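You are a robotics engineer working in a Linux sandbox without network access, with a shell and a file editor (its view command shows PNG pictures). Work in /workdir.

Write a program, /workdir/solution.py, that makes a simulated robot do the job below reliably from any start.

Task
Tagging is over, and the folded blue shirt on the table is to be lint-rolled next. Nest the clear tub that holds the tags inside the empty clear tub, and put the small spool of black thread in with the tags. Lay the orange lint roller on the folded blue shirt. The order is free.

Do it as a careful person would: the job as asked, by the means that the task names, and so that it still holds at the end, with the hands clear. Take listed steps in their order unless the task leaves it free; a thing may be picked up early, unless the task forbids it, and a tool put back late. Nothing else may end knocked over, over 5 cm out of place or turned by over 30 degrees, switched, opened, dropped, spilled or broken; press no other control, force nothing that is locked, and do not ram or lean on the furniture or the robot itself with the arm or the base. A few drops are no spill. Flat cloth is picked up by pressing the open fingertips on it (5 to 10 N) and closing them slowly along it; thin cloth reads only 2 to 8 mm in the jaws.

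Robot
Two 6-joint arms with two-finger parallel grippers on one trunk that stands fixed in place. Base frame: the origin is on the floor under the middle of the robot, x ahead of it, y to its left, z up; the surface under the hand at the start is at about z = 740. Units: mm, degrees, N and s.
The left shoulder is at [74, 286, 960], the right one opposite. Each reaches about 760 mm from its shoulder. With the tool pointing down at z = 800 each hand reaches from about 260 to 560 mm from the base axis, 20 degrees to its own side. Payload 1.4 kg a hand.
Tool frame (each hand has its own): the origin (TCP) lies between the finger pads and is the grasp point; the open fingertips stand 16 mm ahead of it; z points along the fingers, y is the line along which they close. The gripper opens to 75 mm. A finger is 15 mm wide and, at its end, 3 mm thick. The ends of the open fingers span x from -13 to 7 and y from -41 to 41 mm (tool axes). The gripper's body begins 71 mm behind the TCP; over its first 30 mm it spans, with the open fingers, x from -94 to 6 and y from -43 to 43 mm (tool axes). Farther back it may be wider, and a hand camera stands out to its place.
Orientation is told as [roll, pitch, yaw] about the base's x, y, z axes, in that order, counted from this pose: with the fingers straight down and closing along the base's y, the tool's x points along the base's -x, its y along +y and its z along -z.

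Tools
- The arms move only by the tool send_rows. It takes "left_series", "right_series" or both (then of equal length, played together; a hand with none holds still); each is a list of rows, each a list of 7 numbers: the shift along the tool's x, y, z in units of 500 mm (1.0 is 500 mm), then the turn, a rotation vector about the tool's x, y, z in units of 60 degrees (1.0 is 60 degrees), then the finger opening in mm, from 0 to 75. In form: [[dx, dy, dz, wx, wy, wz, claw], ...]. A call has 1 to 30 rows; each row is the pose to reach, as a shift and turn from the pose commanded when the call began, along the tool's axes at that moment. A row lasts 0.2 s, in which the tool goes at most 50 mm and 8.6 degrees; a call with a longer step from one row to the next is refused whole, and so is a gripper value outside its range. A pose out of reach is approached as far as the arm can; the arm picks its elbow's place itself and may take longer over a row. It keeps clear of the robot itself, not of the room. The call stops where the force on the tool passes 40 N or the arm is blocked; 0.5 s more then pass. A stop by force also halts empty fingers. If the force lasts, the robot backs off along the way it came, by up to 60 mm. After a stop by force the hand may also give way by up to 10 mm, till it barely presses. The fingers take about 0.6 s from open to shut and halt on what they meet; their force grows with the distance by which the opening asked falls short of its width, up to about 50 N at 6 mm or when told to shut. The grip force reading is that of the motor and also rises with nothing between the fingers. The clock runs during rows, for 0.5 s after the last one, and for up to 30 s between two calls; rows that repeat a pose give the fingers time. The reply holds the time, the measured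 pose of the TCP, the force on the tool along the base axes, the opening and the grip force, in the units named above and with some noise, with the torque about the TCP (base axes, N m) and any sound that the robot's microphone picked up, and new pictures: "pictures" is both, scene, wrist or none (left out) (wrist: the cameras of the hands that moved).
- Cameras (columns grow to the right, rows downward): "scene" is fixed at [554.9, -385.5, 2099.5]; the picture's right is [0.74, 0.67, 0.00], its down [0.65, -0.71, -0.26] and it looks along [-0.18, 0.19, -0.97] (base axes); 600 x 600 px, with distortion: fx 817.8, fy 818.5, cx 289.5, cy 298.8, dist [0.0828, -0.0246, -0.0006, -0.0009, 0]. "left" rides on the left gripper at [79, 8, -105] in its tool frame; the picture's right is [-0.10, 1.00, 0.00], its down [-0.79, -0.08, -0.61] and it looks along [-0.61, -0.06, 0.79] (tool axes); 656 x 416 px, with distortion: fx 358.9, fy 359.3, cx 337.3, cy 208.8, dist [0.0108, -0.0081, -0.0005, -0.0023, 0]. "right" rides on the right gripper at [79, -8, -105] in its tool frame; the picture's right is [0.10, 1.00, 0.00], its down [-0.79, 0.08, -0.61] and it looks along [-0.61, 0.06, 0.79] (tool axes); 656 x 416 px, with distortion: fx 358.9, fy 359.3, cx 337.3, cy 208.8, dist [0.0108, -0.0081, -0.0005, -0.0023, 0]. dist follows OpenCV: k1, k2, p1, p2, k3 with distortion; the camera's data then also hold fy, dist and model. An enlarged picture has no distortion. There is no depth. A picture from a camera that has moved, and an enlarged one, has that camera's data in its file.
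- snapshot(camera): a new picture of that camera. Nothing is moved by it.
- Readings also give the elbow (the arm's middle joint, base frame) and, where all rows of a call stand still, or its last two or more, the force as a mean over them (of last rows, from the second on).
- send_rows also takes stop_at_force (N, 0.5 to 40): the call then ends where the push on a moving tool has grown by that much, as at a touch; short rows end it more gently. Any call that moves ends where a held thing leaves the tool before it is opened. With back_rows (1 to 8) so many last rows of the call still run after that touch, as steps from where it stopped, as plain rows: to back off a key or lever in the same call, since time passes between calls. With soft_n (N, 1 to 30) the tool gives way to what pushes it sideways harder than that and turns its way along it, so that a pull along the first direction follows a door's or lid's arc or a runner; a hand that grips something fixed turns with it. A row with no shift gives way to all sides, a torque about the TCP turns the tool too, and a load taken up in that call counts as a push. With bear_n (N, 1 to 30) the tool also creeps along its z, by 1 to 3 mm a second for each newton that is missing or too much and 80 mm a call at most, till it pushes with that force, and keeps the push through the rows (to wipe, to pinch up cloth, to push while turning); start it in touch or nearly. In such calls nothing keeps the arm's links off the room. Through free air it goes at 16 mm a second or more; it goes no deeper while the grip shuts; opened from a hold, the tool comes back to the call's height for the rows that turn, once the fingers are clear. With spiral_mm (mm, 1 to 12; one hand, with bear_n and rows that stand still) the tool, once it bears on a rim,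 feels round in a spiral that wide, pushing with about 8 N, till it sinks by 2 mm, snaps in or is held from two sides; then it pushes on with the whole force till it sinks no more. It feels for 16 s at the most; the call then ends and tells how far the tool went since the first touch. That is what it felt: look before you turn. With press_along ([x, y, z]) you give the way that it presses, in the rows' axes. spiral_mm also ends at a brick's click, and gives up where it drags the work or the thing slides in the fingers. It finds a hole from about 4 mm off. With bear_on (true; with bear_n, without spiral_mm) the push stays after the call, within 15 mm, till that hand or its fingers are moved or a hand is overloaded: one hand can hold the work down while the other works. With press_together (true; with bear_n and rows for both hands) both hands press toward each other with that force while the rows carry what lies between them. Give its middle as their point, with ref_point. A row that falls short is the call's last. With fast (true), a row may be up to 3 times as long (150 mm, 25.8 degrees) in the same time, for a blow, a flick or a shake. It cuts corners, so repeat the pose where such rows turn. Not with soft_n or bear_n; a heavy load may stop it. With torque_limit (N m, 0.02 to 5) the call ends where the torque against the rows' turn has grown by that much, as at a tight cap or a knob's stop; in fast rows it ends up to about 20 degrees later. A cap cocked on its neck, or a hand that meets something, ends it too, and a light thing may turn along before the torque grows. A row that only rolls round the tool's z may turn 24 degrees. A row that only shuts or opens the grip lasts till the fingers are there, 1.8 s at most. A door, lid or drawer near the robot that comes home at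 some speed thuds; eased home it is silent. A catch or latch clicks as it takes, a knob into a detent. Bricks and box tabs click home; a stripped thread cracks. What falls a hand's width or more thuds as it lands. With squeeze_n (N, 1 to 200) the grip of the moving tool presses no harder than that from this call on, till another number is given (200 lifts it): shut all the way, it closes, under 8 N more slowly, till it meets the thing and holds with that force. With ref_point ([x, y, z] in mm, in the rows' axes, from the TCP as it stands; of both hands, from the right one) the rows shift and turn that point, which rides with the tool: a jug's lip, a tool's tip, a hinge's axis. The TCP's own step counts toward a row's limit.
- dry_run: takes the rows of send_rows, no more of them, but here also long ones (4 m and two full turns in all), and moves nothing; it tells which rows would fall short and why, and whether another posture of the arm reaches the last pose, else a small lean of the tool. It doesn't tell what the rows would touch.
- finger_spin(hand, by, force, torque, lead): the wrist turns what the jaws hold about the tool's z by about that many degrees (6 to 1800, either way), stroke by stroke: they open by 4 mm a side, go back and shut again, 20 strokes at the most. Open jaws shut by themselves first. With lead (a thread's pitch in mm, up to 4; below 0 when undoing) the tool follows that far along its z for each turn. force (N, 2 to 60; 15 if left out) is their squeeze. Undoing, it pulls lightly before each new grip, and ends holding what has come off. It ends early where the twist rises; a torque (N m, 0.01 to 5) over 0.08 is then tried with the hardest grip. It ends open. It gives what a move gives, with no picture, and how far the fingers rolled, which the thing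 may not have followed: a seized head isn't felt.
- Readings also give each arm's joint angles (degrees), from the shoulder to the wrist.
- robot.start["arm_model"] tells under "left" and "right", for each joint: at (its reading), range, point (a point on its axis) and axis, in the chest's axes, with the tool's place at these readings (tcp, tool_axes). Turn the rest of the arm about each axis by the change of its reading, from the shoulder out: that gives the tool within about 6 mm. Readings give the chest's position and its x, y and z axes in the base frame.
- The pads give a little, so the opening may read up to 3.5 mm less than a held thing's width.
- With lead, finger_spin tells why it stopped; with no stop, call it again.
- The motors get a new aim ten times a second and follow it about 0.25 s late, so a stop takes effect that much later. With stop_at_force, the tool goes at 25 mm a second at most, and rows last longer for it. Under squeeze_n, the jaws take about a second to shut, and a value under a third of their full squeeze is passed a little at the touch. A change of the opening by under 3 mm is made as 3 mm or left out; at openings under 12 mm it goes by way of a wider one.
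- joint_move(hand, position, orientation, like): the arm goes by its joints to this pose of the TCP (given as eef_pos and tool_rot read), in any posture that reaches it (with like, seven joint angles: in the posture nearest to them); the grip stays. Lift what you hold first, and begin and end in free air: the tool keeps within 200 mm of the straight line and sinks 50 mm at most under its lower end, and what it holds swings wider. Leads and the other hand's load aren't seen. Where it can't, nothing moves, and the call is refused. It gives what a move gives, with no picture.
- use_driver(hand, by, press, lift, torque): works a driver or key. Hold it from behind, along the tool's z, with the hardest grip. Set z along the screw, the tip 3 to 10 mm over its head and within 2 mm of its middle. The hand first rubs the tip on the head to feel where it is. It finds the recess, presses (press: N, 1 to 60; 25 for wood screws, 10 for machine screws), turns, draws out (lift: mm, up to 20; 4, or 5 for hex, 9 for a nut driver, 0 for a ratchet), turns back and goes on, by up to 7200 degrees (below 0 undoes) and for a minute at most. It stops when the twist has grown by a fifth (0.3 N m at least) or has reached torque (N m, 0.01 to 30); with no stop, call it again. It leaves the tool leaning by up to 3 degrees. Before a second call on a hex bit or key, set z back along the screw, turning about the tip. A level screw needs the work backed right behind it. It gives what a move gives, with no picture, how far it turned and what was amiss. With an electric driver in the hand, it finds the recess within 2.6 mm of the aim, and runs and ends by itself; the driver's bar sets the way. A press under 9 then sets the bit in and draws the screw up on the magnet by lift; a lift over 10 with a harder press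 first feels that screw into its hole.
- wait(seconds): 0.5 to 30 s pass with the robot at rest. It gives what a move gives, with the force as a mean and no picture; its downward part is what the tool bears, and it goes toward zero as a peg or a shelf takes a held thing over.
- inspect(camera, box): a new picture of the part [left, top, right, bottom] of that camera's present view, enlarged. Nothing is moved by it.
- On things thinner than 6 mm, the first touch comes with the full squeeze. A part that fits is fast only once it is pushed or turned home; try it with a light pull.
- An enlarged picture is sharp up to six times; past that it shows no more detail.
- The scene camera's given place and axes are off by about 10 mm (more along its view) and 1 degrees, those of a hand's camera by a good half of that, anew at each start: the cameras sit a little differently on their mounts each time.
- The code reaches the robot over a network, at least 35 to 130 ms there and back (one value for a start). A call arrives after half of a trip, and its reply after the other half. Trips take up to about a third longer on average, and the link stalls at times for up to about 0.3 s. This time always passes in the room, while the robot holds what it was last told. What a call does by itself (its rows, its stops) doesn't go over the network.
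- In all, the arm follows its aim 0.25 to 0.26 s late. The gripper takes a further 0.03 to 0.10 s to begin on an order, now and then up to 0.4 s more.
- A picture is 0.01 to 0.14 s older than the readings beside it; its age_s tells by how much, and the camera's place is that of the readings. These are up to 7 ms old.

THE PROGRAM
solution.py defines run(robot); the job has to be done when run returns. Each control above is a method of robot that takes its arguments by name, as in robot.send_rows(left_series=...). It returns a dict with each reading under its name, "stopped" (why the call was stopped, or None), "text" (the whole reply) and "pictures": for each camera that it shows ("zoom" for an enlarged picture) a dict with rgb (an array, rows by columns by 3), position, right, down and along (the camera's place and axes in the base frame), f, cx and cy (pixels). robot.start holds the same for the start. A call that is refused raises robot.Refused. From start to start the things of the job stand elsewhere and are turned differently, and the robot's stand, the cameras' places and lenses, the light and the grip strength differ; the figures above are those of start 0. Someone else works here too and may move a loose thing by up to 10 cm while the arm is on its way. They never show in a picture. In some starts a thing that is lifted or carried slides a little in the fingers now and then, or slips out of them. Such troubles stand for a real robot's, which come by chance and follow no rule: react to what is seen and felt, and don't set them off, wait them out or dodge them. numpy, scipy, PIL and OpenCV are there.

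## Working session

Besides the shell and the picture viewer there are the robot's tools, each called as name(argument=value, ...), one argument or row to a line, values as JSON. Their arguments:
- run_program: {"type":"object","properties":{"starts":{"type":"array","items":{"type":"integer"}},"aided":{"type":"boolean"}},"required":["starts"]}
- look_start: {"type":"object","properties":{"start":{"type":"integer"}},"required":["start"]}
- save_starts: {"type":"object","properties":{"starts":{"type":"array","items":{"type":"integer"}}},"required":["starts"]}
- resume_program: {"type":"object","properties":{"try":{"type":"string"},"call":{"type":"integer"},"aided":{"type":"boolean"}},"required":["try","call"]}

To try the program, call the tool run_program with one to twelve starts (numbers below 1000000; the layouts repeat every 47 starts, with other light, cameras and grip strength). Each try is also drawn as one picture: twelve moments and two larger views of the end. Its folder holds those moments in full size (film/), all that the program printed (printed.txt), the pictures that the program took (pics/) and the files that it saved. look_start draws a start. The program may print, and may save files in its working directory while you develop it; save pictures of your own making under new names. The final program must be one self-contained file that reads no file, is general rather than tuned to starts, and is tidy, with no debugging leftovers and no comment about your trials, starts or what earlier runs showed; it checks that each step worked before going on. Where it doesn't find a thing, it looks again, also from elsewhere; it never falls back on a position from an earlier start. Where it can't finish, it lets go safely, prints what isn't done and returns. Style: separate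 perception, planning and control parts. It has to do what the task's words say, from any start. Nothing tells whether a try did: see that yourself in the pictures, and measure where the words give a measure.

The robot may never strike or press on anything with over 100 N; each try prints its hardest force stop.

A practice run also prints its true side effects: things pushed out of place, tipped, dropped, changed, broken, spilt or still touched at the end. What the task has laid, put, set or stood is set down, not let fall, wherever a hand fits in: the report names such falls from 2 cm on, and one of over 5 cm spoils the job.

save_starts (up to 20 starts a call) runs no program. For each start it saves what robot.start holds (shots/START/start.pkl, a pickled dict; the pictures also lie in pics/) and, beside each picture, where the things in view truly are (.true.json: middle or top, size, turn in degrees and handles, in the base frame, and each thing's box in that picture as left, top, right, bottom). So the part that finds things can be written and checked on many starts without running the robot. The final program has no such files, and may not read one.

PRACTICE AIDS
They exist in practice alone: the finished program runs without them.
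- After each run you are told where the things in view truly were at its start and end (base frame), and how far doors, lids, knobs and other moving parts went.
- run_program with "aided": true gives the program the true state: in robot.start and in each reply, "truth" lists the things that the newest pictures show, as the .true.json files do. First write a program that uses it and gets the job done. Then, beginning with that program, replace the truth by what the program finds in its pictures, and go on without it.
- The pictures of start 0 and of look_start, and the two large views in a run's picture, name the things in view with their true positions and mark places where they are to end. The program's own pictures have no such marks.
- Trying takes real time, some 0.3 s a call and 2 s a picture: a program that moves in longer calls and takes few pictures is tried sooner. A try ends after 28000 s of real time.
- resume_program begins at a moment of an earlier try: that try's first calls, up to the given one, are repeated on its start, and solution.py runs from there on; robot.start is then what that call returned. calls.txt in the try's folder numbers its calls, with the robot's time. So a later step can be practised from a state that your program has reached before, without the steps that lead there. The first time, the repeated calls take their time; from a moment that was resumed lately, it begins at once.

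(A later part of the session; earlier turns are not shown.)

```bash
cd /workdir; cat parts/00_head.py parts/60_arm.py parts/50_plan.py
```

```text
"""Nest the tag tub in the empty tub, put the spool in with the tags, lay the lint roller on the shirt.

Units are mm, radians and N unless a name says otherwise. Poses are 4 x 4 matrices.
"""
import copy
import itertools
from dataclasses import dataclass

import cv2
import numpy as np
from scipy.ndimage import maximum_filter1d
from scipy.optimize import differential_evolution
from scipy.spatial.transform import Rotation

TABLE_Z = 740.0
HANDS = ("left", "right")
THINGS = ("tag tub", "empty tub", "spool", "roller", "shirt")
UP = np.array([0.0, 0.0, 1.0])
FINGERS_DOWN = np.diag([-1.0, 1.0, -1.0])
rad = np.radians


# ======================================================================================
# Geometry
# ======================================================================================

def make_pose(rotation=np.eye(3), position=(0.0, 0.0, 0.0)):
    pose = np.eye(4)
    pose[:3, :3] = rotation
    pose[:3, 3] = position
    return pose


def turn(vector):
    return Rotation.from_rotvec(vector).as_matrix()


def turn_vector(rotation):
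    return Rotation.from_matrix(rotation).as_rotvec()


def flat_pose(x, y, yaw, z=TABLE_Z):
    return make_pose(turn([0.0, 0.0, yaw]), (x, y, z))


def inverse(pose):
    return make_pose(pose[:3, :3].T, -pose[:3, :3].T @ pose[:3, 3])


def transform(pose, points):
    return np.asarray(points, float) @ pose[:3, :3].T + pose[:3, 3]


def placed(poses, points):
    """The points as carried by each of the poses."""
    poses = np.asarray(poses)
    return points @ poses[:, :3, :3].transpose(0, 2, 1) + poses[:, None, :3, 3]


def shifted(pose, shift):
    return make_pose(pose[:3, :3], pose[:3, 3] + shift)


def raised(pose, height):
    return shifted(pose, height * UP)


def drawn_back(poses, distance):
    return poses @ make_pose(position=(0.0, 0.0, -distance))


def yaw_of(pose):
    return np.arctan2(pose[1, 0], pose[0, 0])


def tilt_of(pose):
    return np.arccos(np.clip(pose[2, 2], -1.0, 1.0))


def levelled(pose, z=TABLE_Z):
    return flat_pose(pose[0, 3], pose[1, 3], yaw_of(pose), z)


def gap_between(a, b):
    """Distance and angle from one pose to another."""
    return (np.linalg.norm(a[:3, 3] - b[:3, 3]),
            np.linalg.norm(turn_vector(a[:3, :3].T @ b[:3, :3])))


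def is_near(a, b, distance, degrees):
    return bool(np.all(np.less(gap_between(a, b), (distance, rad(degrees)))))


def blend(a, b, share):
    rotation = a[:3, :3] @ turn(share * turn_vector(a[:3, :3].T @ b[:3, :3]))
    return make_pose(rotation, a[:3, 3] + share * (b[:3, 3] - a[:3, 3]))


def legs(start, end, longest, widest):
    """Poses after `start` up to `end`, in even steps of at most that length and turn."""
    distance, angle = gap_between(start, end)
    count = int(np.ceil(max(distance / longest, angle / widest, 1e-3)))
    return [blend(start, end, (k + 1) / count) for k in range(count)]


def unit(vectors):
    vectors = np.asarray(vectors, float)
    return vectors / np.maximum(np.linalg.norm(vectors, axis=-1, keepdims=True), 1e-9)


def wrap(angle, period=2 * np.pi):
    return (angle + period / 2) % period - period / 2


def read_tool_pose(reply, hand):
    rotation = Rotation.from_euler("xyz", reply[hand + "_tool_rot"], degrees=True).as_matrix()
    return make_pose(rotation @ FINGERS_DOWN, reply[hand + "_eef_pos"])



# ======================================================================================
# Control: one arm with its gripper and camera
# ======================================================================================

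class Trouble(Exception):
    """A step can't go on as it was planned."""


class Arm:
    """Moves the tool to true poses on the table map, and takes located pictures."""

    FRICTION_LAG = rad([0.15, 0.65, 0.4, 0.3, 0.28, 0.3])

    def __init__(self, robot, hand, calibration):
        self.robot, self.hand, self.calibration = robot, hand, calibration
        self.kinematics = calibration.kinematics[hand]
        self.side = 1.0 if hand == "left" else -1.0
        self.reply = robot.start
        self.commanded = self.read()
        self.opening, self.parked = WIDE_OPEN, False
        self.told_mount = inverse(View(robot.start["pictures"][hand]).read_pose) @ self.read()
        self.mount_shifts, self.cast = [], None

    def read(self):
        return read_tool_pose(self.reply, self.hand)

    def pose(self):
        return self.calibration.true_pose(self.hand, self.read())

    def gap(self):
        return self.reply[self.hand + "_finger_gap"]

    def mount(self):
        """The tool's pose in the camera's axes."""
        return shifted(self.told_mount, np.median(self.mount_shifts, axis=0) if self.mount_shifts else 0.0)

    def is_calibrated(self):
        return bool(self.calibration.seen[self.hand])

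    def _swing(self, read):
        angles = Rotation.from_matrix(read[:3, :3] @ FINGERS_DOWN).as_euler("xyz", degrees=True)
        try:
            self.reply = self.robot.joint_move(hand=self.hand, position=read[:3, 3].tolist(),
                                               orientation=angles.tolist(), like=self.kinematics.readings(read))
        except self.robot.Refused as refusal:
            note("refused", read[:3, 3], str(refusal))
            return False
        self.commanded, self.parked = self.read() if self.reply["stopped"] else read, False
        return not self.reply["stopped"]

    def _swing_to_reading(self, read):
        """Goes by the joints, through free air; where the robot finds no direct way, by way of a middle pose."""
        middle = tool_pose(np.array([330.0, self.side * 300.0, 970.0]))
        if not (self._swing(read) or (self._swing(middle) and self._swing(read))):
            raise Trouble(f"the {self.hand} arm finds no way to its next pose")

    def swing_to(self, pose):
        self._swing_to_reading(self.calibration.read_pose(self.hand, pose))

    def park(self):
        """Takes the hand to the robot's side, out of the scene camera's way."""
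        if not self.parked:
            self._swing_to_reading(tool_pose(np.array([160.0, self.side * 570.0, 990.0]), self.side * rad(70)))
            self.parked = True

    def _rows(self, commands):
        steps = inverse(self.commanded) @ np.array(commands)
        rows = [[*(step[:3, 3] / 500.0), *(turn_vector(step[:3, :3]) / rad(60)), self.opening] for step in steps]
        return {self.hand + "_series": np.array(rows).tolist()}

    def _send(self, commands, **options):
        for first in range(0, len(commands), 30):
            part = commands[first:first + 30]
            self.reply = self.robot.send_rows(**self._rows(part), **options)
            if self.reply["stopped"] or "out of reach" in self.reply["text"]:
                self.commanded = self.read()
                note(self.reply["text"][-400:])
                raise Trouble(f"the {self.hand} arm stopped: {self.reply['stopped'] or 'out of reach'}")
            self.commanded = part[-1]

    def can_follow(self, waypoints):
        reads = [self.calibration.read_pose(self.hand, pose) for pose in waypoints]
        text = self.robot.dry_run(**self._rows(reads))["text"]
        if "fall short" in text: note(text)
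        return "fall short" not in text

    def follow(self, waypoints, step):
        """Goes along straight legs at `step` mm a row, leading each joint by what its friction holds it back."""
        path = [self.read()]
        for waypoint in waypoints:
            path += legs(path[-1], self.calibration.read_pose(self.hand, waypoint), step, rad(0.25 * step))
        joints = self.kinematics.solve([self.commanded] + path)[0]
        lead, commands = joints[0] - joints[1], [self.commanded]
        for pose, way in zip(path[1:], np.sign(np.diff(joints[1:], axis=0))):
            lead = way * np.clip(way * lead, self.FRICTION_LAG, 2.5 * self.FRICTION_LAG)
            commands += legs(commands[-1], stepped(pose, self.kinematics.jacobian(pose) @ lead), 48.0, rad(8.2))
        self._send(commands[1:] + commands[-1:])

    def move_to(self, pose, step, within):
        """Goes straight to the pose and corrects what is left over."""
        for _ in range(3):
            self.follow([pose], step)
            distance, angle = gap_between(self.pose(), pose)
            note("  move", step_between(pose, self.pose())[:3], np.degrees(angle))
            if distance < within and angle < rad(0.6 * within):
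                break

    def lower(self, depth):
        """Goes straight down by that much, or till the hand or its load touches something."""
        self._send(legs(self.commanded, raised(self.commanded, -depth), 5.0, 1.0), stop_at_force=12.0)

    def set_fingers(self, opening, **options):
        self.opening = opening
        self._send([self.commanded], **options)

    def locate(self, view, reply, table, hidden):
        """Finds the true pose of a view that was taken at the readings of `reply`, and learns from it."""
        read, gap = read_tool_pose(reply, self.hand), reply[self.hand + "_finger_gap"]
        if gap > WIDE_OPEN - 0.5 and len(self.mount_shifts) < 5:
            fit = find_open_fingers(view, view.pose @ self.told_mount)
            if fit.share > 0.75:
                self.mount_shifts.append((inverse(view.pose) @ fit.pose)[:3, 3] - self.told_mount[:3, 3])
        view.pose = guess = self.calibration.true_pose(self.hand, read) @ inverse(self.mount())
        block_fingers(view, view.pose @ self.mount(), gap)
        cast = colour_cast(view) if self.cast is None else self.cast
        if table.locate(view.balanced(cast), self.is_calibrated(), hidden) and self.mount_shifts:
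            self.calibration.learn(self.hand, read, view.pose @ self.mount())
            self.cast = cast
        note("look", self.hand, getattr(view, "agreement", None), step_between(guess @ self.mount(), view.pose @ self.mount())[:3], np.degrees(gap_between(guess, view.pose)[1]), len(self.mount_shifts), view=view)
        return view

    def look(self, table, hidden):
        """A located picture from the hand; `hidden` holds the points of the bodies that cover the table."""
        return self.locate(View(self.robot.snapshot(camera=self.hand)["pictures"][self.hand]), self.reply, table, hidden)


# ======================================================================================
# Planning: room for the hand
# ======================================================================================

@dataclass
class Block:
    """A prism on a rounded rectangle (half x, half y, corner radius); with a `wall` it is hollow."""
    pose: np.ndarray
    outline: tuple
    height: float
    wall: float = np.inf

    def distances(self, points):
        """How far the points lie beside the block, and how far above its top."""
        local = transform(inverse(self.pose), points)
        beside = rounded_distance(local[..., 0], local[..., 1], *self.outline)
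        return np.maximum(beside, -beside - self.wall), local[..., 2] - self.height


def clearance(points, blocks):
    return min((np.maximum(*block.distances(points)).min() for block in blocks), default=np.inf)


def tub_blocks(pose):
    return [Block(pose, Tub.FLANGE_OUT[:3], Tub.HEIGHT, 12.0)]


def spool_blocks(pose):
    radius, top = (Spool.RADIUS, Spool.HALF) if Spool.stands(pose) else (24.0, Spool.RADIUS)
    return [Block(make_pose(position=pose[:3, 3]), (radius,) * 3, top)]


def roller_blocks(pose):
    parts = ((23.0, (47.0, 59.0, 20.0), 47.0), (110.0, (40.0, 15.0, 2.0), 47.0), (171.0, (22.0, 15.0, 8.0), 30.0))
    return [Block(pose @ flat_pose(x, 0.0, 0.0, 0.0), outline, height) for x, outline, height in parts]


def platform_blocks(base):
    return [Block(base @ flat_pose(*Platform.MIDDLE, 0.0, 0.0), (*Platform.HALF, 1.0), Platform.TOP)]


BODIES = {"tag tub": Tub.body(), "empty tub": Tub.body(), "spool": Spool.body(), "roller": Roller.body()}
BLOCKS = {"tag tub": tub_blocks, "empty tub": tub_blocks, "spool": spool_blocks, "roller": roller_blocks}


def blocks_of(layout, names):
    return [block for name in names if name in layout and name in BLOCKS for block in BLOCKS[name](layout[name])]


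HAND_BULK = np.vstack([lattice((50, 25), (43, 21.5), (15, 15)) + [-44, 0, -86],
                       lattice((50, 50), (52, 52), (20, 20)) + [-44, 0, -145],
                       lattice((14, 14), (22, 22), (15, 15)) + [79, 0, -105],
                       lattice((12, 12), (15, 15), (0, 1)) + [38, 0, -96]])


def finger_points(opening):
    return np.vstack([line for side in (-1, 1) for line in finger_lines(opening, side)])


def stand_off(tools):
    """Where the hand takes its last look before a grasp, and where it goes back to after letting go."""
    return drawn_back(tools, 60.0)


# ======================================================================================
# Planning: how each thing is held and where it may go
# ======================================================================================

@dataclass
class Grasp:
    tool: np.ndarray        # the tool's pose in the thing's own frame
    width: float            # of what lies between the pads
    cost: float = 0.0

    def opening(self):
        return self.width + 24.0

    def holds_at(self, gap):
        return max(1.2, self.width - 9.0) < gap < self.width + 9.0


def tool_pose(position, yaw=0.0, tilt=0.0, lean=0.0, pad=(0.0, 0.0)):
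    """A tool pose with the pads' point (x, z) at `position`; `lean` turns about the closing line, `tilt` slants it."""
    rotation = turn([0.0, 0.0, yaw]) @ FINGERS_DOWN @ turn([tilt, 0.0, 0.0]) @ turn([0.0, lean, 0.0])
    return make_pose(rotation, position - rotation @ [pad[0], 0.0, pad[1]])


def lowest_pad_point(lean):
    return FINGER_PAD[np.argmax(FINGER_PAD @ [-np.sin(lean), np.cos(lean)])]


LEANS = rad(np.arange(-40, 41, 8))


def tub_grasps(_):
    """One wall is pinched just under the rim, with the fingers slanted as the wall and its flange are."""
    slant, depth, grasps = rad(13), 11.0, []
    long_walls = [(side, along, 60.3, 58.0, abs(along) / 15) for side in (-90, 90) for along in (0, -15, 15, -30, 30)]
    short_walls = [(side, 0, 87.3, 31.0, 3.0) for side in (0, 180)]
    for (side, along, out, straight, cost), way, lean in itertools.product(long_walls + short_walls, (1, -1), LEANS):
        tips = np.array([along, out - depth * np.sin(slant), Tub.HEIGHT - depth * np.cos(slant)])
        tool = tool_pose(tips, (1 - way) * np.pi / 2, way * slant, lean, lowest_pad_point(lean))
        fingers = transform(tool, finger_points(0.0))
        if np.abs(fingers[fingers[:, 2] < Tub.HEIGHT + 4.0, 0]).max() < straight:
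            grasps.append(Grasp(flat_pose(0.0, 0.0, rad(side), 0.0) @ tool, 5.5, cost + (lean / rad(20)) ** 2))
    return grasps


def spool_grasps(pose):
    if Spool.stands(pose):
        return [Grasp(tool_pose(5.0 * UP, yaw, 0.0, lean, (-3.0, 1.0)), 2 * Spool.RADIUS, (lean / rad(25)) ** 2)
                for yaw, lean in itertools.product(rad(np.arange(0, 360, 15)), LEANS)]
    from_table = inverse(Spool.lying(0.0, 0.0, 0.0, 0.0))
    return [Grasp(from_table @ tool_pose(4.0 * UP, quarter * np.pi / 2, 0.0, lean, lowest_pad_point(lean)),
                  2 * (Spool.HALF if quarter % 2 else Spool.RADIUS), (lean / rad(20)) ** 2 + 2.0 * (quarter % 2))
            for quarter, lean in itertools.product(range(4), LEANS)]


def roller_grasps(_):
    """By the handle if the arm reaches it, else by the fork's band; never by the sticky roll."""
    grasps, yaws = [], (0.0, np.pi)
    for x, yaw, tilt, lean, depth in itertools.product((94.0, 108.0, 124.0), yaws, rad(np.arange(-55, 56, 11)),
                                                       rad(np.arange(-48, 49, 12)), (8.0, 0.0)):
        cost = (tilt / rad(35)) ** 2 + (lean / rad(30)) ** 2 + (x - 94.0) / 20 + (8.0 - depth) / 8
        grasps.append(Grasp(tool_pose(Roller.on_axis(x, 0.0), yaw, tilt, lean, (-4.0, -depth)), 26.0, cost))
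    for index, side, yaw, lean in itertools.product((3, 4, 5, 6), (1, -1), yaws, rad(np.arange(-48, 49, 8))):
        before, at, after = Roller.FORK[index - 1:index + 2] * [1, side]
        tool = tool_pose([*at, 23.0], yaw + np.arctan2(*(after - before)[::-1]), 0.0, lean, lowest_pad_point(lean))
        grasp = Grasp(tool, 5.0, 5.0 + (lean / rad(30)) ** 2)
        fingers = transform(tool, finger_points(grasp.opening()))
        if np.hypot(fingers[:, 0], fingers[:, 2] - Roller.RADIUS).min() > Roller.RADIUS + 4.0:
            grasps.append(grasp)
    return grasps


GRASPS = {"tag tub": tub_grasps, "empty tub": tub_grasps, "spool": spool_grasps, "roller": roller_grasps}


def resting_pose(name, pose):
    """The thing's pose when it rests at the origin in the way it does now."""
    if name != "spool":
        return np.eye(4)
    return Spool.standing(0.0, 0.0, 0.0) if Spool.stands(pose) else Spool.lying(0.0, 0.0, 0.0, 0.0)


def spool_goals(layout):
    rest = resting_pose("spool", layout["spool"])
    return [(layout["tag tub"] @ flat_pose(x, y, yaw, Tub.TAGS_Z) @ rest, (x / 10) ** 2 + (y / 20) ** 2)
            for x, y, _ in lattice((14, 14), (36, 18), (0, 1)) for yaw in rad(np.arange(0, 360, 15))]


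def tub_goals(layout):
    return [(layout["empty tub"] @ flat_pose(0.0, 0.0, yaw, Tub.NESTED_RISE), 0.0) for yaw in (0.0, np.pi)]


def roller_goals(layout):
    shirt, goals = layout["shirt"], []
    for (x, y, _), yaw in itertools.product(lattice((30, 10), (30, 10), (0, 1)), rad(np.arange(0, 360, 10))):
        pose = flat_pose(*(shirt.middle() + [x, y]), yaw, Shirt.TOP) @ flat_pose(-Roller.MIDDLE, 0.0, 0.0, 0.0)
        depth = shirt.depth_of(transform(pose, Roller.FEET)).min()
        if depth > 12.0:
            goals.append((pose, (max(40.0 - depth, 0.0) / 10) ** 2 + (np.hypot(x, y) / 20) ** 2))
    return goals


def table_goals(name, pose, target, is_bare):
    """Places on the bare table, between the thing and its target, to rest it for another grasp."""
    middle, rest, goals = 0.6 * pose[:2, 3] + 0.4 * target, resting_pose(name, pose), []
    for (x, y, _), yaw in itertools.product(lattice((160, 40), (160, 40), (0, 1)), rad(np.arange(0, 360, 30))):
        goal = flat_pose(*(middle + [x, y]), yaw) @ rest
        if is_bare(transform(goal, BODIES[name])).all():
            goals.append((goal, (np.hypot(x, y) / 80) ** 2))
    return goals


def nearby_goals(name, home, platform, is_bare):
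    """Places clear of the platform that the thing can be slid to; if at all possible it stays near its home."""
    goals = []
    for x, y, degrees in lattice((88, 4), (88, 4), (25, 12.5)):
        goal = stepped(home, np.array([x, y, 0.0, 0.0, 0.0, rad(degrees)]))
        body = transform(goal, BODIES[name])
        if 9.0 < (room := clearance(body, platform)) < 35.0 and is_bare(body).mean() > 0.8:
            shift = np.hypot(x, y)
            goals.append((goal, shift / 40 + max(shift - 43.5, 0.0) + (max(24.0 - room, 0.0) / 6) ** 2))
    return goals


# ======================================================================================
# Planning: moving a thing
# ======================================================================================

@dataclass
class Plan:
    hand: str
    grasp: Grasp
    goal: np.ndarray        # the thing's pose when set down
    path: list              # the tool's poses from above the start to above the goal


class Planner:
    """Chooses hand, grasp, goal and path for one thing among the others."""

    PLATFORM_ROOM = 5.0

    def __init__(self, calibration, layout, name, target, least_margin=4.0):
        self.calibration, self.name, self.least_margin = calibration, name, least_margin
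        self.target = blocks_of(layout, [target])
        self.others = blocks_of(layout, set(layout) - {name, target})
        self.platform = platform_blocks(calibration.base())

    def is_caught(self, pose):
        """Whether the thing, lying there, is too near the platform to be lifted."""
        return clearance(transform(pose, BODIES[self.name]), self.platform) < self.PLATFORM_ROOM

    def _reach_cost(self, hand, tools):
        """Grows toward the arm's limits; infinite where the tool can't come to these poses and leave them."""
        lifted = tools.copy()
        lifted[..., 2, 3] += 55.0
        margin = self.calibration.margin(hand, [tools, lifted, stand_off(tools)]).min(axis=0)
        return np.where(margin > self.least_margin, (np.maximum(20.0 - margin, 0.0) / 9) ** 2, np.inf)

    def _hand_fits(self, grasp, thing):
        """Whether the open hand can come straight to its grasp of the thing and touch nothing on the way."""
        tool = thing @ grasp.tool
        tools = np.linspace(tool, stand_off(tool), 4)
        fingers, bulk = placed(tools, finger_points(grasp.opening())), placed(tools, HAND_BULK)
        around = self.others + self.platform
        return (fingers[..., 2].min() > TABLE_Z + 3.0 and bulk[..., 2].min() > TABLE_Z + 18.0
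                and clearance(bulk, BLOCKS[self.name](thing) + self.target + self.others) > 14.0
                and clearance(bulk, self.platform) > 19.0
                and clearance(fingers, around) > 9.0 and clearance(fingers, self.target) > 3.5)

    def hover(self, hand, tool):
        """A pose over the tool's stand-off that is high enough to swing to, or None."""
        near = stand_off(tool)
        lowest = transform(near, np.vstack([HAND_BULK, finger_points(WIDE_OPEN)]))[:, 2].min()
        inward = unit(np.append(self.calibration.kinematics[hand].base - near[:2, 3], 0.0))
        for distance in (0.0, 25.0, 50.0, 80.0, -30.0):
            pose = shifted(near, max(TABLE_Z + 120.0 - lowest, 20.0) * UP + distance * inward)
            if self.calibration.margin(hand, pose) > self.least_margin:
                return pose
        return None

    def _lifts(self, points):
        """For the points of hand and load at each step of a way: how high it takes to clear what lies near."""
        lifts = np.maximum(TABLE_Z + 32.0 - points[..., 2].min(axis=1), np.linspace(0.0, 25.0, len(points)))
        for blocks, berth in ((self.others, 35.0), (self.target, 90.0)):
            for beside, above in (block.distances(points) for block in blocks):
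                lifts = np.maximum(lifts, np.where(beside < berth, 20.0 - above, 0.0).max(axis=1))
        return maximum_filter1d(lifts, 3, mode="nearest")

    def _keeps_off_platform(self, tools, grasp):
        """Whether hand and load have room on this way; the load may come no nearer than it is at either end."""
        rooms = [clearance(load, self.platform) for load in placed(tools @ inverse(grasp.tool), BODIES[self.name])]
        return (min(rooms) > min(20.0, rooms[0], rooms[-1]) - 1.5
                and clearance(placed(tools, HAND_BULK), self.platform) > 19.0)

    def _path(self, hand, grasp, start, goal):
        """Tool poses that carry the thing no higher than it takes, in a bow round the platform if need be; or None."""
        for bow in (0.0, 50.0, 100.0):
            things = np.array([start] + legs(start, goal, 22.0, rad(6.0)))
            things[:, 0, 3] += bow * np.sin(np.linspace(0.0, np.pi, len(things)))
            tools = things @ grasp.tool
            lifts = self._lifts(np.concatenate([placed(things, BODIES[self.name]), placed(tools, HAND_BULK),
                                                placed(tools, finger_points(grasp.width))], axis=1))
            if lifts is None:
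                break
            tools[:, 2, 3] += lifts
            if self._keeps_off_platform(tools, grasp):
                steady = np.abs(np.diff(self.calibration.kinematics[hand].solve(tools)[0], axis=0)).max() < rad(40)
                return list(tools) if steady and self.calibration.margin(hand, tools).min() > self.least_margin / 2 else None
        return None

    def lookout(self, hand, grasp, tool, view, camera, points):
        """The pose beside the tool's from which its camera sees most of the points past the load and the fingers."""
        def merit(shift):
            seen = view.sees(view.project(points, shifted(camera, shift)))
            return seen.mean() - np.linalg.norm(shift) / 700.0

        load = np.vstack([HAND_BULK, transform(inverse(grasp.tool), BODIES[self.name])])
        for shift in sorted(lattice((120, 30), (120, 30), (0, 1)), key=merit, reverse=True):
            way = np.linspace(tool, shifted(tool, shift), 5)
            if (self.calibration.margin(hand, way).min() > self.least_margin and self._keeps_off_platform(way, grasp)
                    and clearance(placed(way, load), self.others) > 14.0
                    and clearance(transform(way[-1], load), self.platform) > 20.0):
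                return way[-1]
        return tool

    def _goal_costs(self, hand, grasp, start, goals):
        poses, costs = np.array([pose for pose, _ in goals]), np.array([cost for _, cost in goals])
        turning = np.arccos(np.clip((np.sum(poses[:, :3, :3] * start[:3, :3], axis=(1, 2)) - 1) / 2, -1.0, 1.0))
        return self._reach_cost(hand, poses @ grasp.tool) + costs + (turning / rad(120)) ** 2

    def free(self, goals):
        """Those goals at which the thing keeps off the others and the platform."""
        return [(pose, cost) for pose, cost in goals
                if clearance(transform(pose, BODIES[self.name]), self.others) > 10.0 and not self.is_caught(pose)]

    def delivery(self, hand, grasp, start, goals):
        """The best plan that brings the thing, held by this grasp, to one of the goals; or None."""
        costs = self._goal_costs(hand, grasp, start, goals) if goals else np.zeros(0)
        for index in np.argsort(costs)[:min(25, np.isfinite(costs).sum())]:
            goal = goals[index][0]
            path = self._hand_fits(grasp, goal) and self._path(hand, grasp, start, goal)
            if path and self.hover(hand, goal @ grasp.tool) is not None:
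                return Plan(hand, grasp, goal, path)
        return None

    def plans(self, start, goals):
        """Ways to bring the thing from where it rests to one of the goals, the best first."""
        grasps, goals = GRASPS[self.name](start), self.free(goals)
        options, tools = [], start @ np.array([grasp.tool for grasp in grasps])
        for hand in HANDS if goals else ():
            costs = self._reach_cost(hand, tools) + [grasp.cost for grasp in grasps]
            likely = np.argsort(costs)[:np.isfinite(costs).sum()]
            for index in itertools.islice((index for index in likely if self._hand_fits(grasps[index], start)), 200):
                options.append((costs[index] + self._goal_costs(hand, grasps[index], start, goals).min(), hand, index))
        for cost, hand, index in sorted(options):
            if np.isfinite(cost) and self.hover(hand, tools[index]) is not None:
                plan = self.delivery(hand, grasps[index], start, goals)
                if plan:
                    plan.cost = cost  # dev
                    yield plan


class SlidePlanner(Planner):
    """Plans ways on which the thing stays on the table."""

    def _lifts(self, points):
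        return np.full(len(points), -1.0) if clearance(points, self.others) > 4.0 else None
```

```bash
cd /workdir; cat parts/35_layout.py parts/40_kin.py; cat dev/lg.sh dev/t25.py dev/tail.py dev/ed.py
```

```text
# ======================================================================================
# Perception: the layout, a dict from each thing's name to its pose (for the shirt, its outline)
# ======================================================================================

WORK_AREA = Grid([30.0, -820.0], [980.0, 780.0], 2.0)


def grid_around(pose, half):
    return Grid(pose[:2, 3] - half, pose[:2, 3] + half, 2.0)


def best_fit(fits, least):
    return max((fit for fit in fits if fit.share > least and fit.in_view > 0.3), key=lambda fit: fit.share, default=None)


def find_level_tubs(view, grid):
    """The tubs that stand level, singly or nested, and how well the picture bears out the one with the tags."""
    found, fits, share = {}, [], 0.0
    for pose in Tub.places(view, grid):
        single = Tub.fit(view, pose, 20.0)
        if Tub.dark_share(view, single.pose) < 0.08:
            fits.append((single, {"empty tub": single.pose}))
        else:
            nest = Tub.match(view, pose, 20.0, (0.0, Tub.NESTED_RISE))
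            fits += [(single, {"tag tub": single.pose}),
                     (nest, {"empty tub": nest.pose, "tag tub": raised(nest.pose, Tub.NESTED_RISE)})]
    note("tubs", [(list(tubs), fit.pose[:2, 3], fit.share, fit.in_view) for fit, tubs in fits if fit.share > 0.7])
    for fit, tubs in sorted(fits, key=lambda item: -item[0].share):
        apart = all(gap_between(fit.pose, pose)[0] > 110.0 for pose in found.values())
        if fit.share > max(0.8, 1.0 - 0.3 * fit.in_view) and fit.in_view > 0.35 and apart and not set(tubs) & set(found):
            found.update(tubs)
            share = fit.share if "tag tub" in tubs else share
    return found, share


def find_tubs(view, grid, before):
    """Both tubs. Unless they plainly stand apart, a tag tub that lies askew is looked for as well."""
    found, share = find_level_tubs(view, grid)
    likely = {**before, **found}
    if not {"tag tub", "empty tub"} <= set(likely) or (len(found) == 2 and share > 0.85 and not tubs_are_nested(found)):
        return found
    searches = ((likely["tag tub"], 9.0), (levelled(likely["tag tub"], TABLE_Z + 24.0), 38.0))
    upper, lower = max((Tub.fit_pair(view, pose, likely["empty tub"], span) for pose, span in searches),
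                       key=lambda fits: fits[0].share + fits[1].share)
    note("pair", upper.pose[:3, 3], np.degrees(tilt_of(upper.pose)), upper.share, upper.in_view, lower.pose[:2, 3], lower.share, lower.in_view)
    if upper.share > max(share + 0.04, 0.78) and upper.in_view > 0.35 and Tub.dark_share(view, upper.pose) > 0.08:
        found["tag tub"] = upper.pose
        if lower.share > 0.75:
            found["empty tub"] = lower.pose
    return found


def is_inside(spool, tub):
    x, y, _ = transform(inverse(tub), spool[:3, 3])
    return rounded_distance(x, y, *Tub.FLANGE_IN[:3]) < -6.0


def find_spool(view, grid, tub):
    fits = Spool.search(view, grid)
    if tub is not None:
        floor = tub @ flat_pose(0.0, 0.0, 0.0, Tub.TAGS_Z - TABLE_Z)
        inside = [Fit(floor @ fit.pose, fit.share, fit.in_view)
                  for fit in Spool.search(view.in_frame(floor), grid_around(np.eye(4), 120.0))]
        fits = [fit for fit in fits if not is_inside(fit.pose, tub)] + [fit for fit in inside if is_inside(fit.pose, tub)]
    note("spool", [(fit.pose[:3, 3], Spool.stands(fit.pose), fit.share) for fit in sorted(fits, key=lambda fit: -fit.share)[:3]])
    fit = best_fit(fits, 0.68)
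    return {"spool": fit.pose} if fit else {}


def find_roller(view, grid):
    fit = best_fit([fit for fit in Roller.search(view, grid) if Roller.handle_evidence(view, fit.pose) > 0.13], 0.62)
    note("roller", fit and (fit.pose[:2, 3], fit.share, Roller.handle_evidence(view, fit.pose)))
    return {"roller": fit.pose} if fit else {}


def find_things(view, grid, names, before):
    """Those of the named things that the view shows within the grid; `before` is the layout as last known."""
    found = find_tubs(view, grid, before) if {"tag tub", "empty tub"} & set(names) else {}
    if "spool" in names:
        found.update(find_spool(view, grid, {**before, **found}.get("tag tub")))
    if "roller" in names:
        found.update(find_roller(view, grid))
    if "shirt" in names:
        found["shirt"] = Shirt.search(view, grid)
    return {name: pose for name, pose in found.items() if pose is not None}


def confirm(view, name, layout):
    """The thing's exact pose if a hand's view shows it about where the layout has it, else None."""
    pose, (kind, least) = layout[name], {"spool": (Spool, 0.55), "roller": (Roller, 0.55)}.get(name, (Tub, 0.8))
    if name == "tag tub" and Tub.is_askew(pose) and "empty tub" in layout:
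        fit = Tub.fit_pair(view, pose, layout["empty tub"], 9.0)[0]
    else:
        fit = kind.fit(view, pose, 12.0)
    note("confirm", name, (inverse(pose) @ fit.pose)[:3, 3], np.degrees(gap_between(pose, fit.pose)[1]), fit.share, fit.in_view)
    if kind is not Roller:
        least -= 0.12 * is_near(fit.pose, pose, 4.0, 2.0)
        return fit.pose if fit.share > least and fit.in_view > 0.2 else None
    note("handle", Roller.handle_evidence(view, pose))
    if fit.share > least and fit.in_view > 0.6:
        return shifted(pose, fit.pose[:3, 3] - pose[:3, 3])
    return pose if Roller.handle_evidence(view, pose) > 0.16 else None


def tubs_are_nested(layout):
    upper, lower = layout["tag tub"], layout["empty tub"]
    return gap_between(upper, raised(lower, Tub.NESTED_RISE))[0] < 6.0 and tilt_of(upper) < rad(5)


def spool_is_with_tags(layout):
    return is_inside(layout["spool"], layout["tag tub"])


def roller_is_on_shirt(layout):
    return layout["shirt"].depth_of(transform(layout["roller"], Roller.FEET)).min() > 5.0


class SceneCamera:
    """The fixed camera. Its first survey sets the map that all poses refer to."""

    def __init__(self, robot):
        self.robot = robot
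        self.view = self.cast = self.table = self.base = None

    def _picture(self):
        size = np.array(self.robot.start["pictures"]["scene"]["rgb"].shape[1::-1])
        corners = [0.325 * size * [column, row] for row in range(3) for column in range(3)]
        boxes = [np.rint([*corner, *(corner + 0.35 * size)]).astype(int).tolist() for corner in corners]
        return stitch([self.robot.inspect(camera="scene", box=box)["pictures"]["zoom"] for box in boxes])

    def survey(self, before):
        view = self._picture()
        if self.view is None:
            self.cast = colour_cast(view)
            heights = (Tub.seeming_height(view, pose) for pose in Tub.places(view.balanced(self.cast), WORK_AREA))
            heights = list(itertools.islice(filter(None, heights), 2)) or [TABLE_Z]
            view.pose = raised(view.pose, TABLE_Z - np.mean(heights))
            self.table, self.base = TableMap(view), Platform.search(view)
        else:
            view.balanced(self.cast).pose = self.view.pose
        self.view = view
        return find_things(view, WORK_AREA, THINGS, before)

    def bare_table(self, room, lifted=np.zeros((0, 3))):
        """A test of which points lie over bare table, with that much room, once the body `lifted` is gone."""
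        bare = wood_mask(self.view).astype(np.uint8)
        gone = np.zeros_like(bare)
        fill_hull(self.view, gone, lifted)
        bare, seen = WORK_AREA.render(self.view, bare | cv2.dilate(gone, disc(6)), TABLE_Z)
        bare = cv2.morphologyEx(bare * seen, cv2.MORPH_CLOSE, disc(2))
        bare = cv2.erode(bare, disc(room / WORK_AREA.step), borderValue=0)
        return lambda points: sample(bare, WORK_AREA.cells(points)) > 0

# ======================================================================================
# Planning: the arms
# ======================================================================================

class Kinematics:
    """Closed-form inverse kinematics of one arm: a swivel, three parallel hinges, a side hinge, a roll."""

    JOINTS = [0, 1, 3, 4, 5, 6]

    def __init__(self, start, hand):
        model = start["arm_model"][hand]
        chest = make_pose(np.array(start["chest axes"], float).T, start["chest position"])
        points = transform(chest, model["point"])[self.JOINTS]
        axes = unit(np.array(model["axis"], float)[self.JOINTS] @ chest[:3, :3].T)
        tool = chest @ make_pose(np.array(model["tool_axes"], float).T, model["tcp"])
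        self.limits = rad(np.array(model["range"], float)[self.JOINTS])
        self.base = points[0, :2]
        self.shoulder = np.array([np.linalg.norm(points[1, :2] - self.base), points[1, 2]])
        self.upper_arm = np.linalg.norm(points[2] - points[1])
        self.forearm = np.linalg.norm(points[3] - points[2])
        wrist = points[5] + axes[5] * ((points[4] - points[5]) @ axes[5])
        self.wrist_link = np.linalg.norm(wrist - points[3])
        self.wrist_in_tool = transform(inverse(tool), wrist)
        outward = unit(np.append(points[3, :2] - self.base, 0.0))
        across = np.cross(UP, outward)
        side_axis = unit(np.cross(across, tool[:3, 2]))
        own_axes = np.array([UP, across, across, across, -side_axis, tool[:3, 2]])
        self.signs = np.sign(np.sum(own_axes * axes, axis=1))
        angles = self._angles(tool[None])[0][0]
        self.zero = wrap(rad(np.array(model["at"], float)[self.JOINTS]) - self.signs * angles)

    def _angles(self, poses):
        tool_y, tool_z = poses[:, :3, 1], poses[:, :3, 2]
        wrist = poses[:, :3, :3] @ self.wrist_in_tool + poses[:, :3, 3]
        offset = wrist[:, :2] - self.base
        swivel = np.arctan2(offset[:, 1], offset[:, 0])
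        outward = np.stack([np.cos(swivel), np.sin(swivel), 0 * swivel], axis=1)
        across = np.cross(UP, outward)
        link_pitch = np.arctan2(-tool_z[:, 2], np.sum(tool_z * outward, axis=1))
        out = np.linalg.norm(offset, axis=1) - self.wrist_link * np.cos(link_pitch) - self.shoulder[0]
        up = wrist[:, 2] + self.wrist_link * np.sin(link_pitch) - self.shoulder[1]
        span = np.hypot(out, up)
        a, b = self.upper_arm, self.forearm
        bend = np.arccos(np.clip((span ** 2 - a * a - b * b) / (2 * a * b), -1.0, 1.0))
        lift = np.arctan2(-up, out) - np.arctan2(b * np.sin(bend), a + b * np.cos(bend))
        side = np.arcsin(np.clip(np.sum(tool_z * across, axis=1), -1.0, 1.0))
        side_axis = unit(np.cross(across, tool_z))
        unrolled_y = np.cross(tool_z, side_axis)
        roll = np.arctan2(-np.sum(tool_y * side_axis, axis=1), np.sum(tool_y * unrolled_y, axis=1))
        angles = np.stack([swivel, lift, bend, link_pitch - lift - bend, side, roll], axis=1)
        return angles, a + b - span

    def solve(self, poses):
        """Joint angles for tool poses, and how much farther the arm could stretch at each."""
        angles, spare = self._angles(np.asarray(poses).reshape(-1, 4, 4))
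        middle = self.limits.mean(axis=1)
        return wrap(self.signs * angles + self.zero - middle) + middle, spare

    def margin(self, poses, offsets=0.0):
        """Room left to the nearest limit, in mm of stretch or degrees of a joint; below zero is out of reach."""
        joints, spare = self.solve(poses)
        room = np.minimum(joints - offsets - self.limits[:, 0], self.limits[:, 1] - joints + offsets)
        return np.minimum(np.degrees(room.min(axis=1)), spare)

    def readings(self, pose):
        return np.insert(np.degrees(self.solve(pose)[0][0]), 2, 0.0).tolist()

    def jacobian(self, pose):
        """Shift and turn of the tool, in base axes, for a turn of each joint."""
        swivel, lift, bend = self._angles(pose[None])[0][0][:3]
        outward = np.array([np.cos(swivel), np.sin(swivel), 0.0])
        across, wrist = np.cross(UP, outward), transform(pose, self.wrist_in_tool)
        shoulder = np.append(self.base, self.shoulder[1]) + self.shoulder[0] * outward
        elbow = shoulder + self.upper_arm * (np.cos(lift) * outward - np.sin(lift) * UP)
        hinge = elbow + self.forearm * (np.cos(lift + bend) * outward - np.sin(lift + bend) * UP)
        axes = self.signs[:, None] * [UP, across, across, across, unit(np.cross(pose[:3, 2], across)), pose[:3, 2]]
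        points = np.array([np.append(self.base, 0.0), shoulder, elbow, hinge, wrist, wrist])
        return np.hstack([np.cross(axes, pose[:3, 3] - points), axes]).T


def step_between(start, end):
    return np.concatenate([end[:3, 3] - start[:3, 3], turn_vector(end[:3, :3] @ start[:3, :3].T)])


class Calibration:
    """How the tool's true pose on the table map differs from its reading.

    The difference is a small shift, turn and scale of the map plus an offset of each joint, both learnt from
    the located pictures, plus whatever the newest picture of that hand leaves unexplained.
    """

    MIDDLE = np.array([450.0, 0.0, TABLE_Z])
    NOISE = np.concatenate([[2.5] * 3, rad([0.4] * 3)])

    def __init__(self, kinematics):
        self.kinematics = kinematics
        self.spread = np.concatenate([[30.0, 30.0, 2.0], rad([0.3, 0.3, 1.0]), [0.005], rad([1.5] * 12)])
        self.expected = self.values = np.zeros(len(self.spread))
        self.seen, self.seen_base = {hand: [] for hand in HANDS}, None

    def anchor(self, base):
        """Takes in where the robot's base frame is seen to be on the map."""
        self.seen_base = base
        self.expected[:6] = step_between(make_pose(position=self.MIDDLE), base @ make_pose(position=self.MIDDLE))
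        self.spread[[0, 1, 5]] = 4.0, 4.0, rad(0.4)

    def _slopes(self, hand, read):
        slopes, arm = np.zeros((6, len(self.spread))), read[:3, 3] - self.MIDDLE
        slopes[:, :6] = np.eye(6)
        slopes[:3, 3:6] = np.cross(np.eye(3), arm).T
        slopes[:3, 6] = arm
        first = 7 + 6 * HANDS.index(hand)
        slopes[:, first:first + 6] = self.kinematics[hand].jacobian(read)
        return slopes

    def learn(self, hand, read, true):
        """Takes in a pair of poses, in place of earlier ones from about the same place."""
        self.seen[hand] = [pair for pair in self.seen[hand] if not is_near(pair[0], read, 90.0, 25.0)] + [(read, true)]
        pairs = [(hand, *pair) for hand in HANDS for pair in self.seen[hand]]
        slopes = np.vstack([self._slopes(hand, read) / self.NOISE[:, None] for hand, read, _ in pairs])
        errors = np.concatenate([step_between(read, true) / self.NOISE for _, read, true in pairs])
        self.values = np.linalg.solve(slopes.T @ slopes + np.diag(self.spread ** -2.0),
                                      slopes.T @ errors + self.expected / self.spread ** 2)

    def _error(self, hand, read):
        error = self._slopes(hand, read) @ self.values
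        if self.seen[hand]:
            then, true = self.seen[hand][-1]
            distance, angle = gap_between(then, read)
            left_over = step_between(then, true) - self._slopes(hand, then) @ self.values
            error = error + left_over * np.exp(-(distance / 300.0) ** 2 - (angle / rad(70)) ** 2)
        return error

    def true_pose(self, hand, read):
        return stepped(read, self._error(hand, read))

    def read_pose(self, hand, true):
        read = inverse(self.base()) @ true
        for _ in range(3):
            read = stepped(true, -self._error(hand, read))
        return read

    def base(self):
        """The robot's base frame on the map."""
        if self.seen_base is not None:
            return self.seen_base
        rotation = turn(self.values[3:6])
        return make_pose(rotation, self.values[:3] + self.MIDDLE - rotation @ self.MIDDLE)

    def margin(self, hand, poses):
        """The arm's room to its limits at true poses of the tool, which may come in an array of any shape."""
        first, poses = 7 + 6 * HANDS.index(hand), np.asarray(poses)
        margins = self.kinematics[hand].margin(inverse(self.base()) @ poses, self.values[first:first + 6])
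        return margins.reshape(poses.shape[:-2])

#!/bin/sh
# compact log: lg.sh run [from to]
awk -v a=${2:-0} -v b=${3:-99999} '{n=substr($1,2)+0} n>=a && n<=b' /workdir/runs/$1/log.txt | grep -vE '^@[0-9]+ (  move|gap|spool|roller|handle)' | cut -c1-${4:-200}
from rec import *
import sys
ims=[]
for a in sys.argv[1:]:
    name,ns=a.split(':'); ns=[int(x) for x in ns.split(',')]
    st,calls,LOG=rec(name)
    for e in LOG:
        if e['n'] in ns and e['kind']=='look': ims.append(cv2.putText(view_of(e).rgb.copy(),'%s %d'%(name,e['n']),(5,15),0,.5,(255,255,0)))
save('a',grid(ims,2))


# ---- development only ----
import pickle as _pickle, time as _time, traceback as _traceback
_LOG = []; _ROBOT = [None]; _OUT = [None]
def _fmt(x):
    if isinstance(x, (float, np.floating)): return '%.2f' % x if abs(x) < 3 else '%.1f' % x
    if isinstance(x, np.ndarray): return '[' + ' '.join('%.1f' % v for v in x.ravel()) + ']'
    if isinstance(x, (list, tuple)): return '(' + ' '.join(_fmt(v) for v in x) + ')'
    if isinstance(x, dict): return '{' + ', '.join(f'{k}: {_fmt(v)}' for k, v in x.items()) + '}'
    return str(x)
def note(*a, view=None, layout=None):
    n = len(_ROBOT[0].calls) if _ROBOT[0] else 0
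    print(f'@{n}', *[_fmt(x) for x in a], file=_OUT[0], flush=True)
    if view is not None and _ROBOT[0]:
        _LOG.append(dict(n=n, kind=a[0], rgb=cv2.imencode('.png', view.rgb)[1], pose=view.pose, focal=view.focal, centre=view.centre, dist=view.dist,
                         blocked=cv2.imencode('.png', view.blocked)[1], cast=np.median(np.log(view.rgb[::16, ::16] + 8.0) - view.log_rgb[::16, ::16], axis=(0, 1)),
                         layout=layout and {k: getattr(v, 'outline', v) for k, v in layout.items()}))
class _Rec:
    def __init__(s, r): s.r = r; s.start = r.start; s.Refused = r.Refused; s.calls = []
    def __getattr__(s, n):
        def f(**k):
            out = getattr(s.r, n)(**k)
            s.calls.append((n, k, {key: v for key, v in out.items() if key != 'pictures'})); return out
        return f
_run = run
def run(robot):
    _ROBOT[0] = rec = _Rec(robot); t = _time.time(); _OUT[0] = open('log.txt', 'w')
    try: _run(rec)
    except Exception: print(_traceback.format_exc())
    finally:
        print('real %.0f s, cpu %.0f s' % (_time.time() - t, _time.process_time())); _pickle.dump((rec.start, rec.calls, _LOG), open('rec.pkl', 'wb'))
import os; os.chdir('/workdir/parts')
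def sub(p, old, new):
    s=open(p).read(); assert s.count(old)==1,(p,old[:60],s.count(old)); open(p,'w').write(s.replace(old,new))
def between(p,a,b,new):
    s=open(p).read(); assert s.count(a)==1,(p,a[:60],s.count(a)); i=s.index(a); j=s.index(b,i) if b else len(s); open(p,'w').write(s[:i]+new+s[j:])
```

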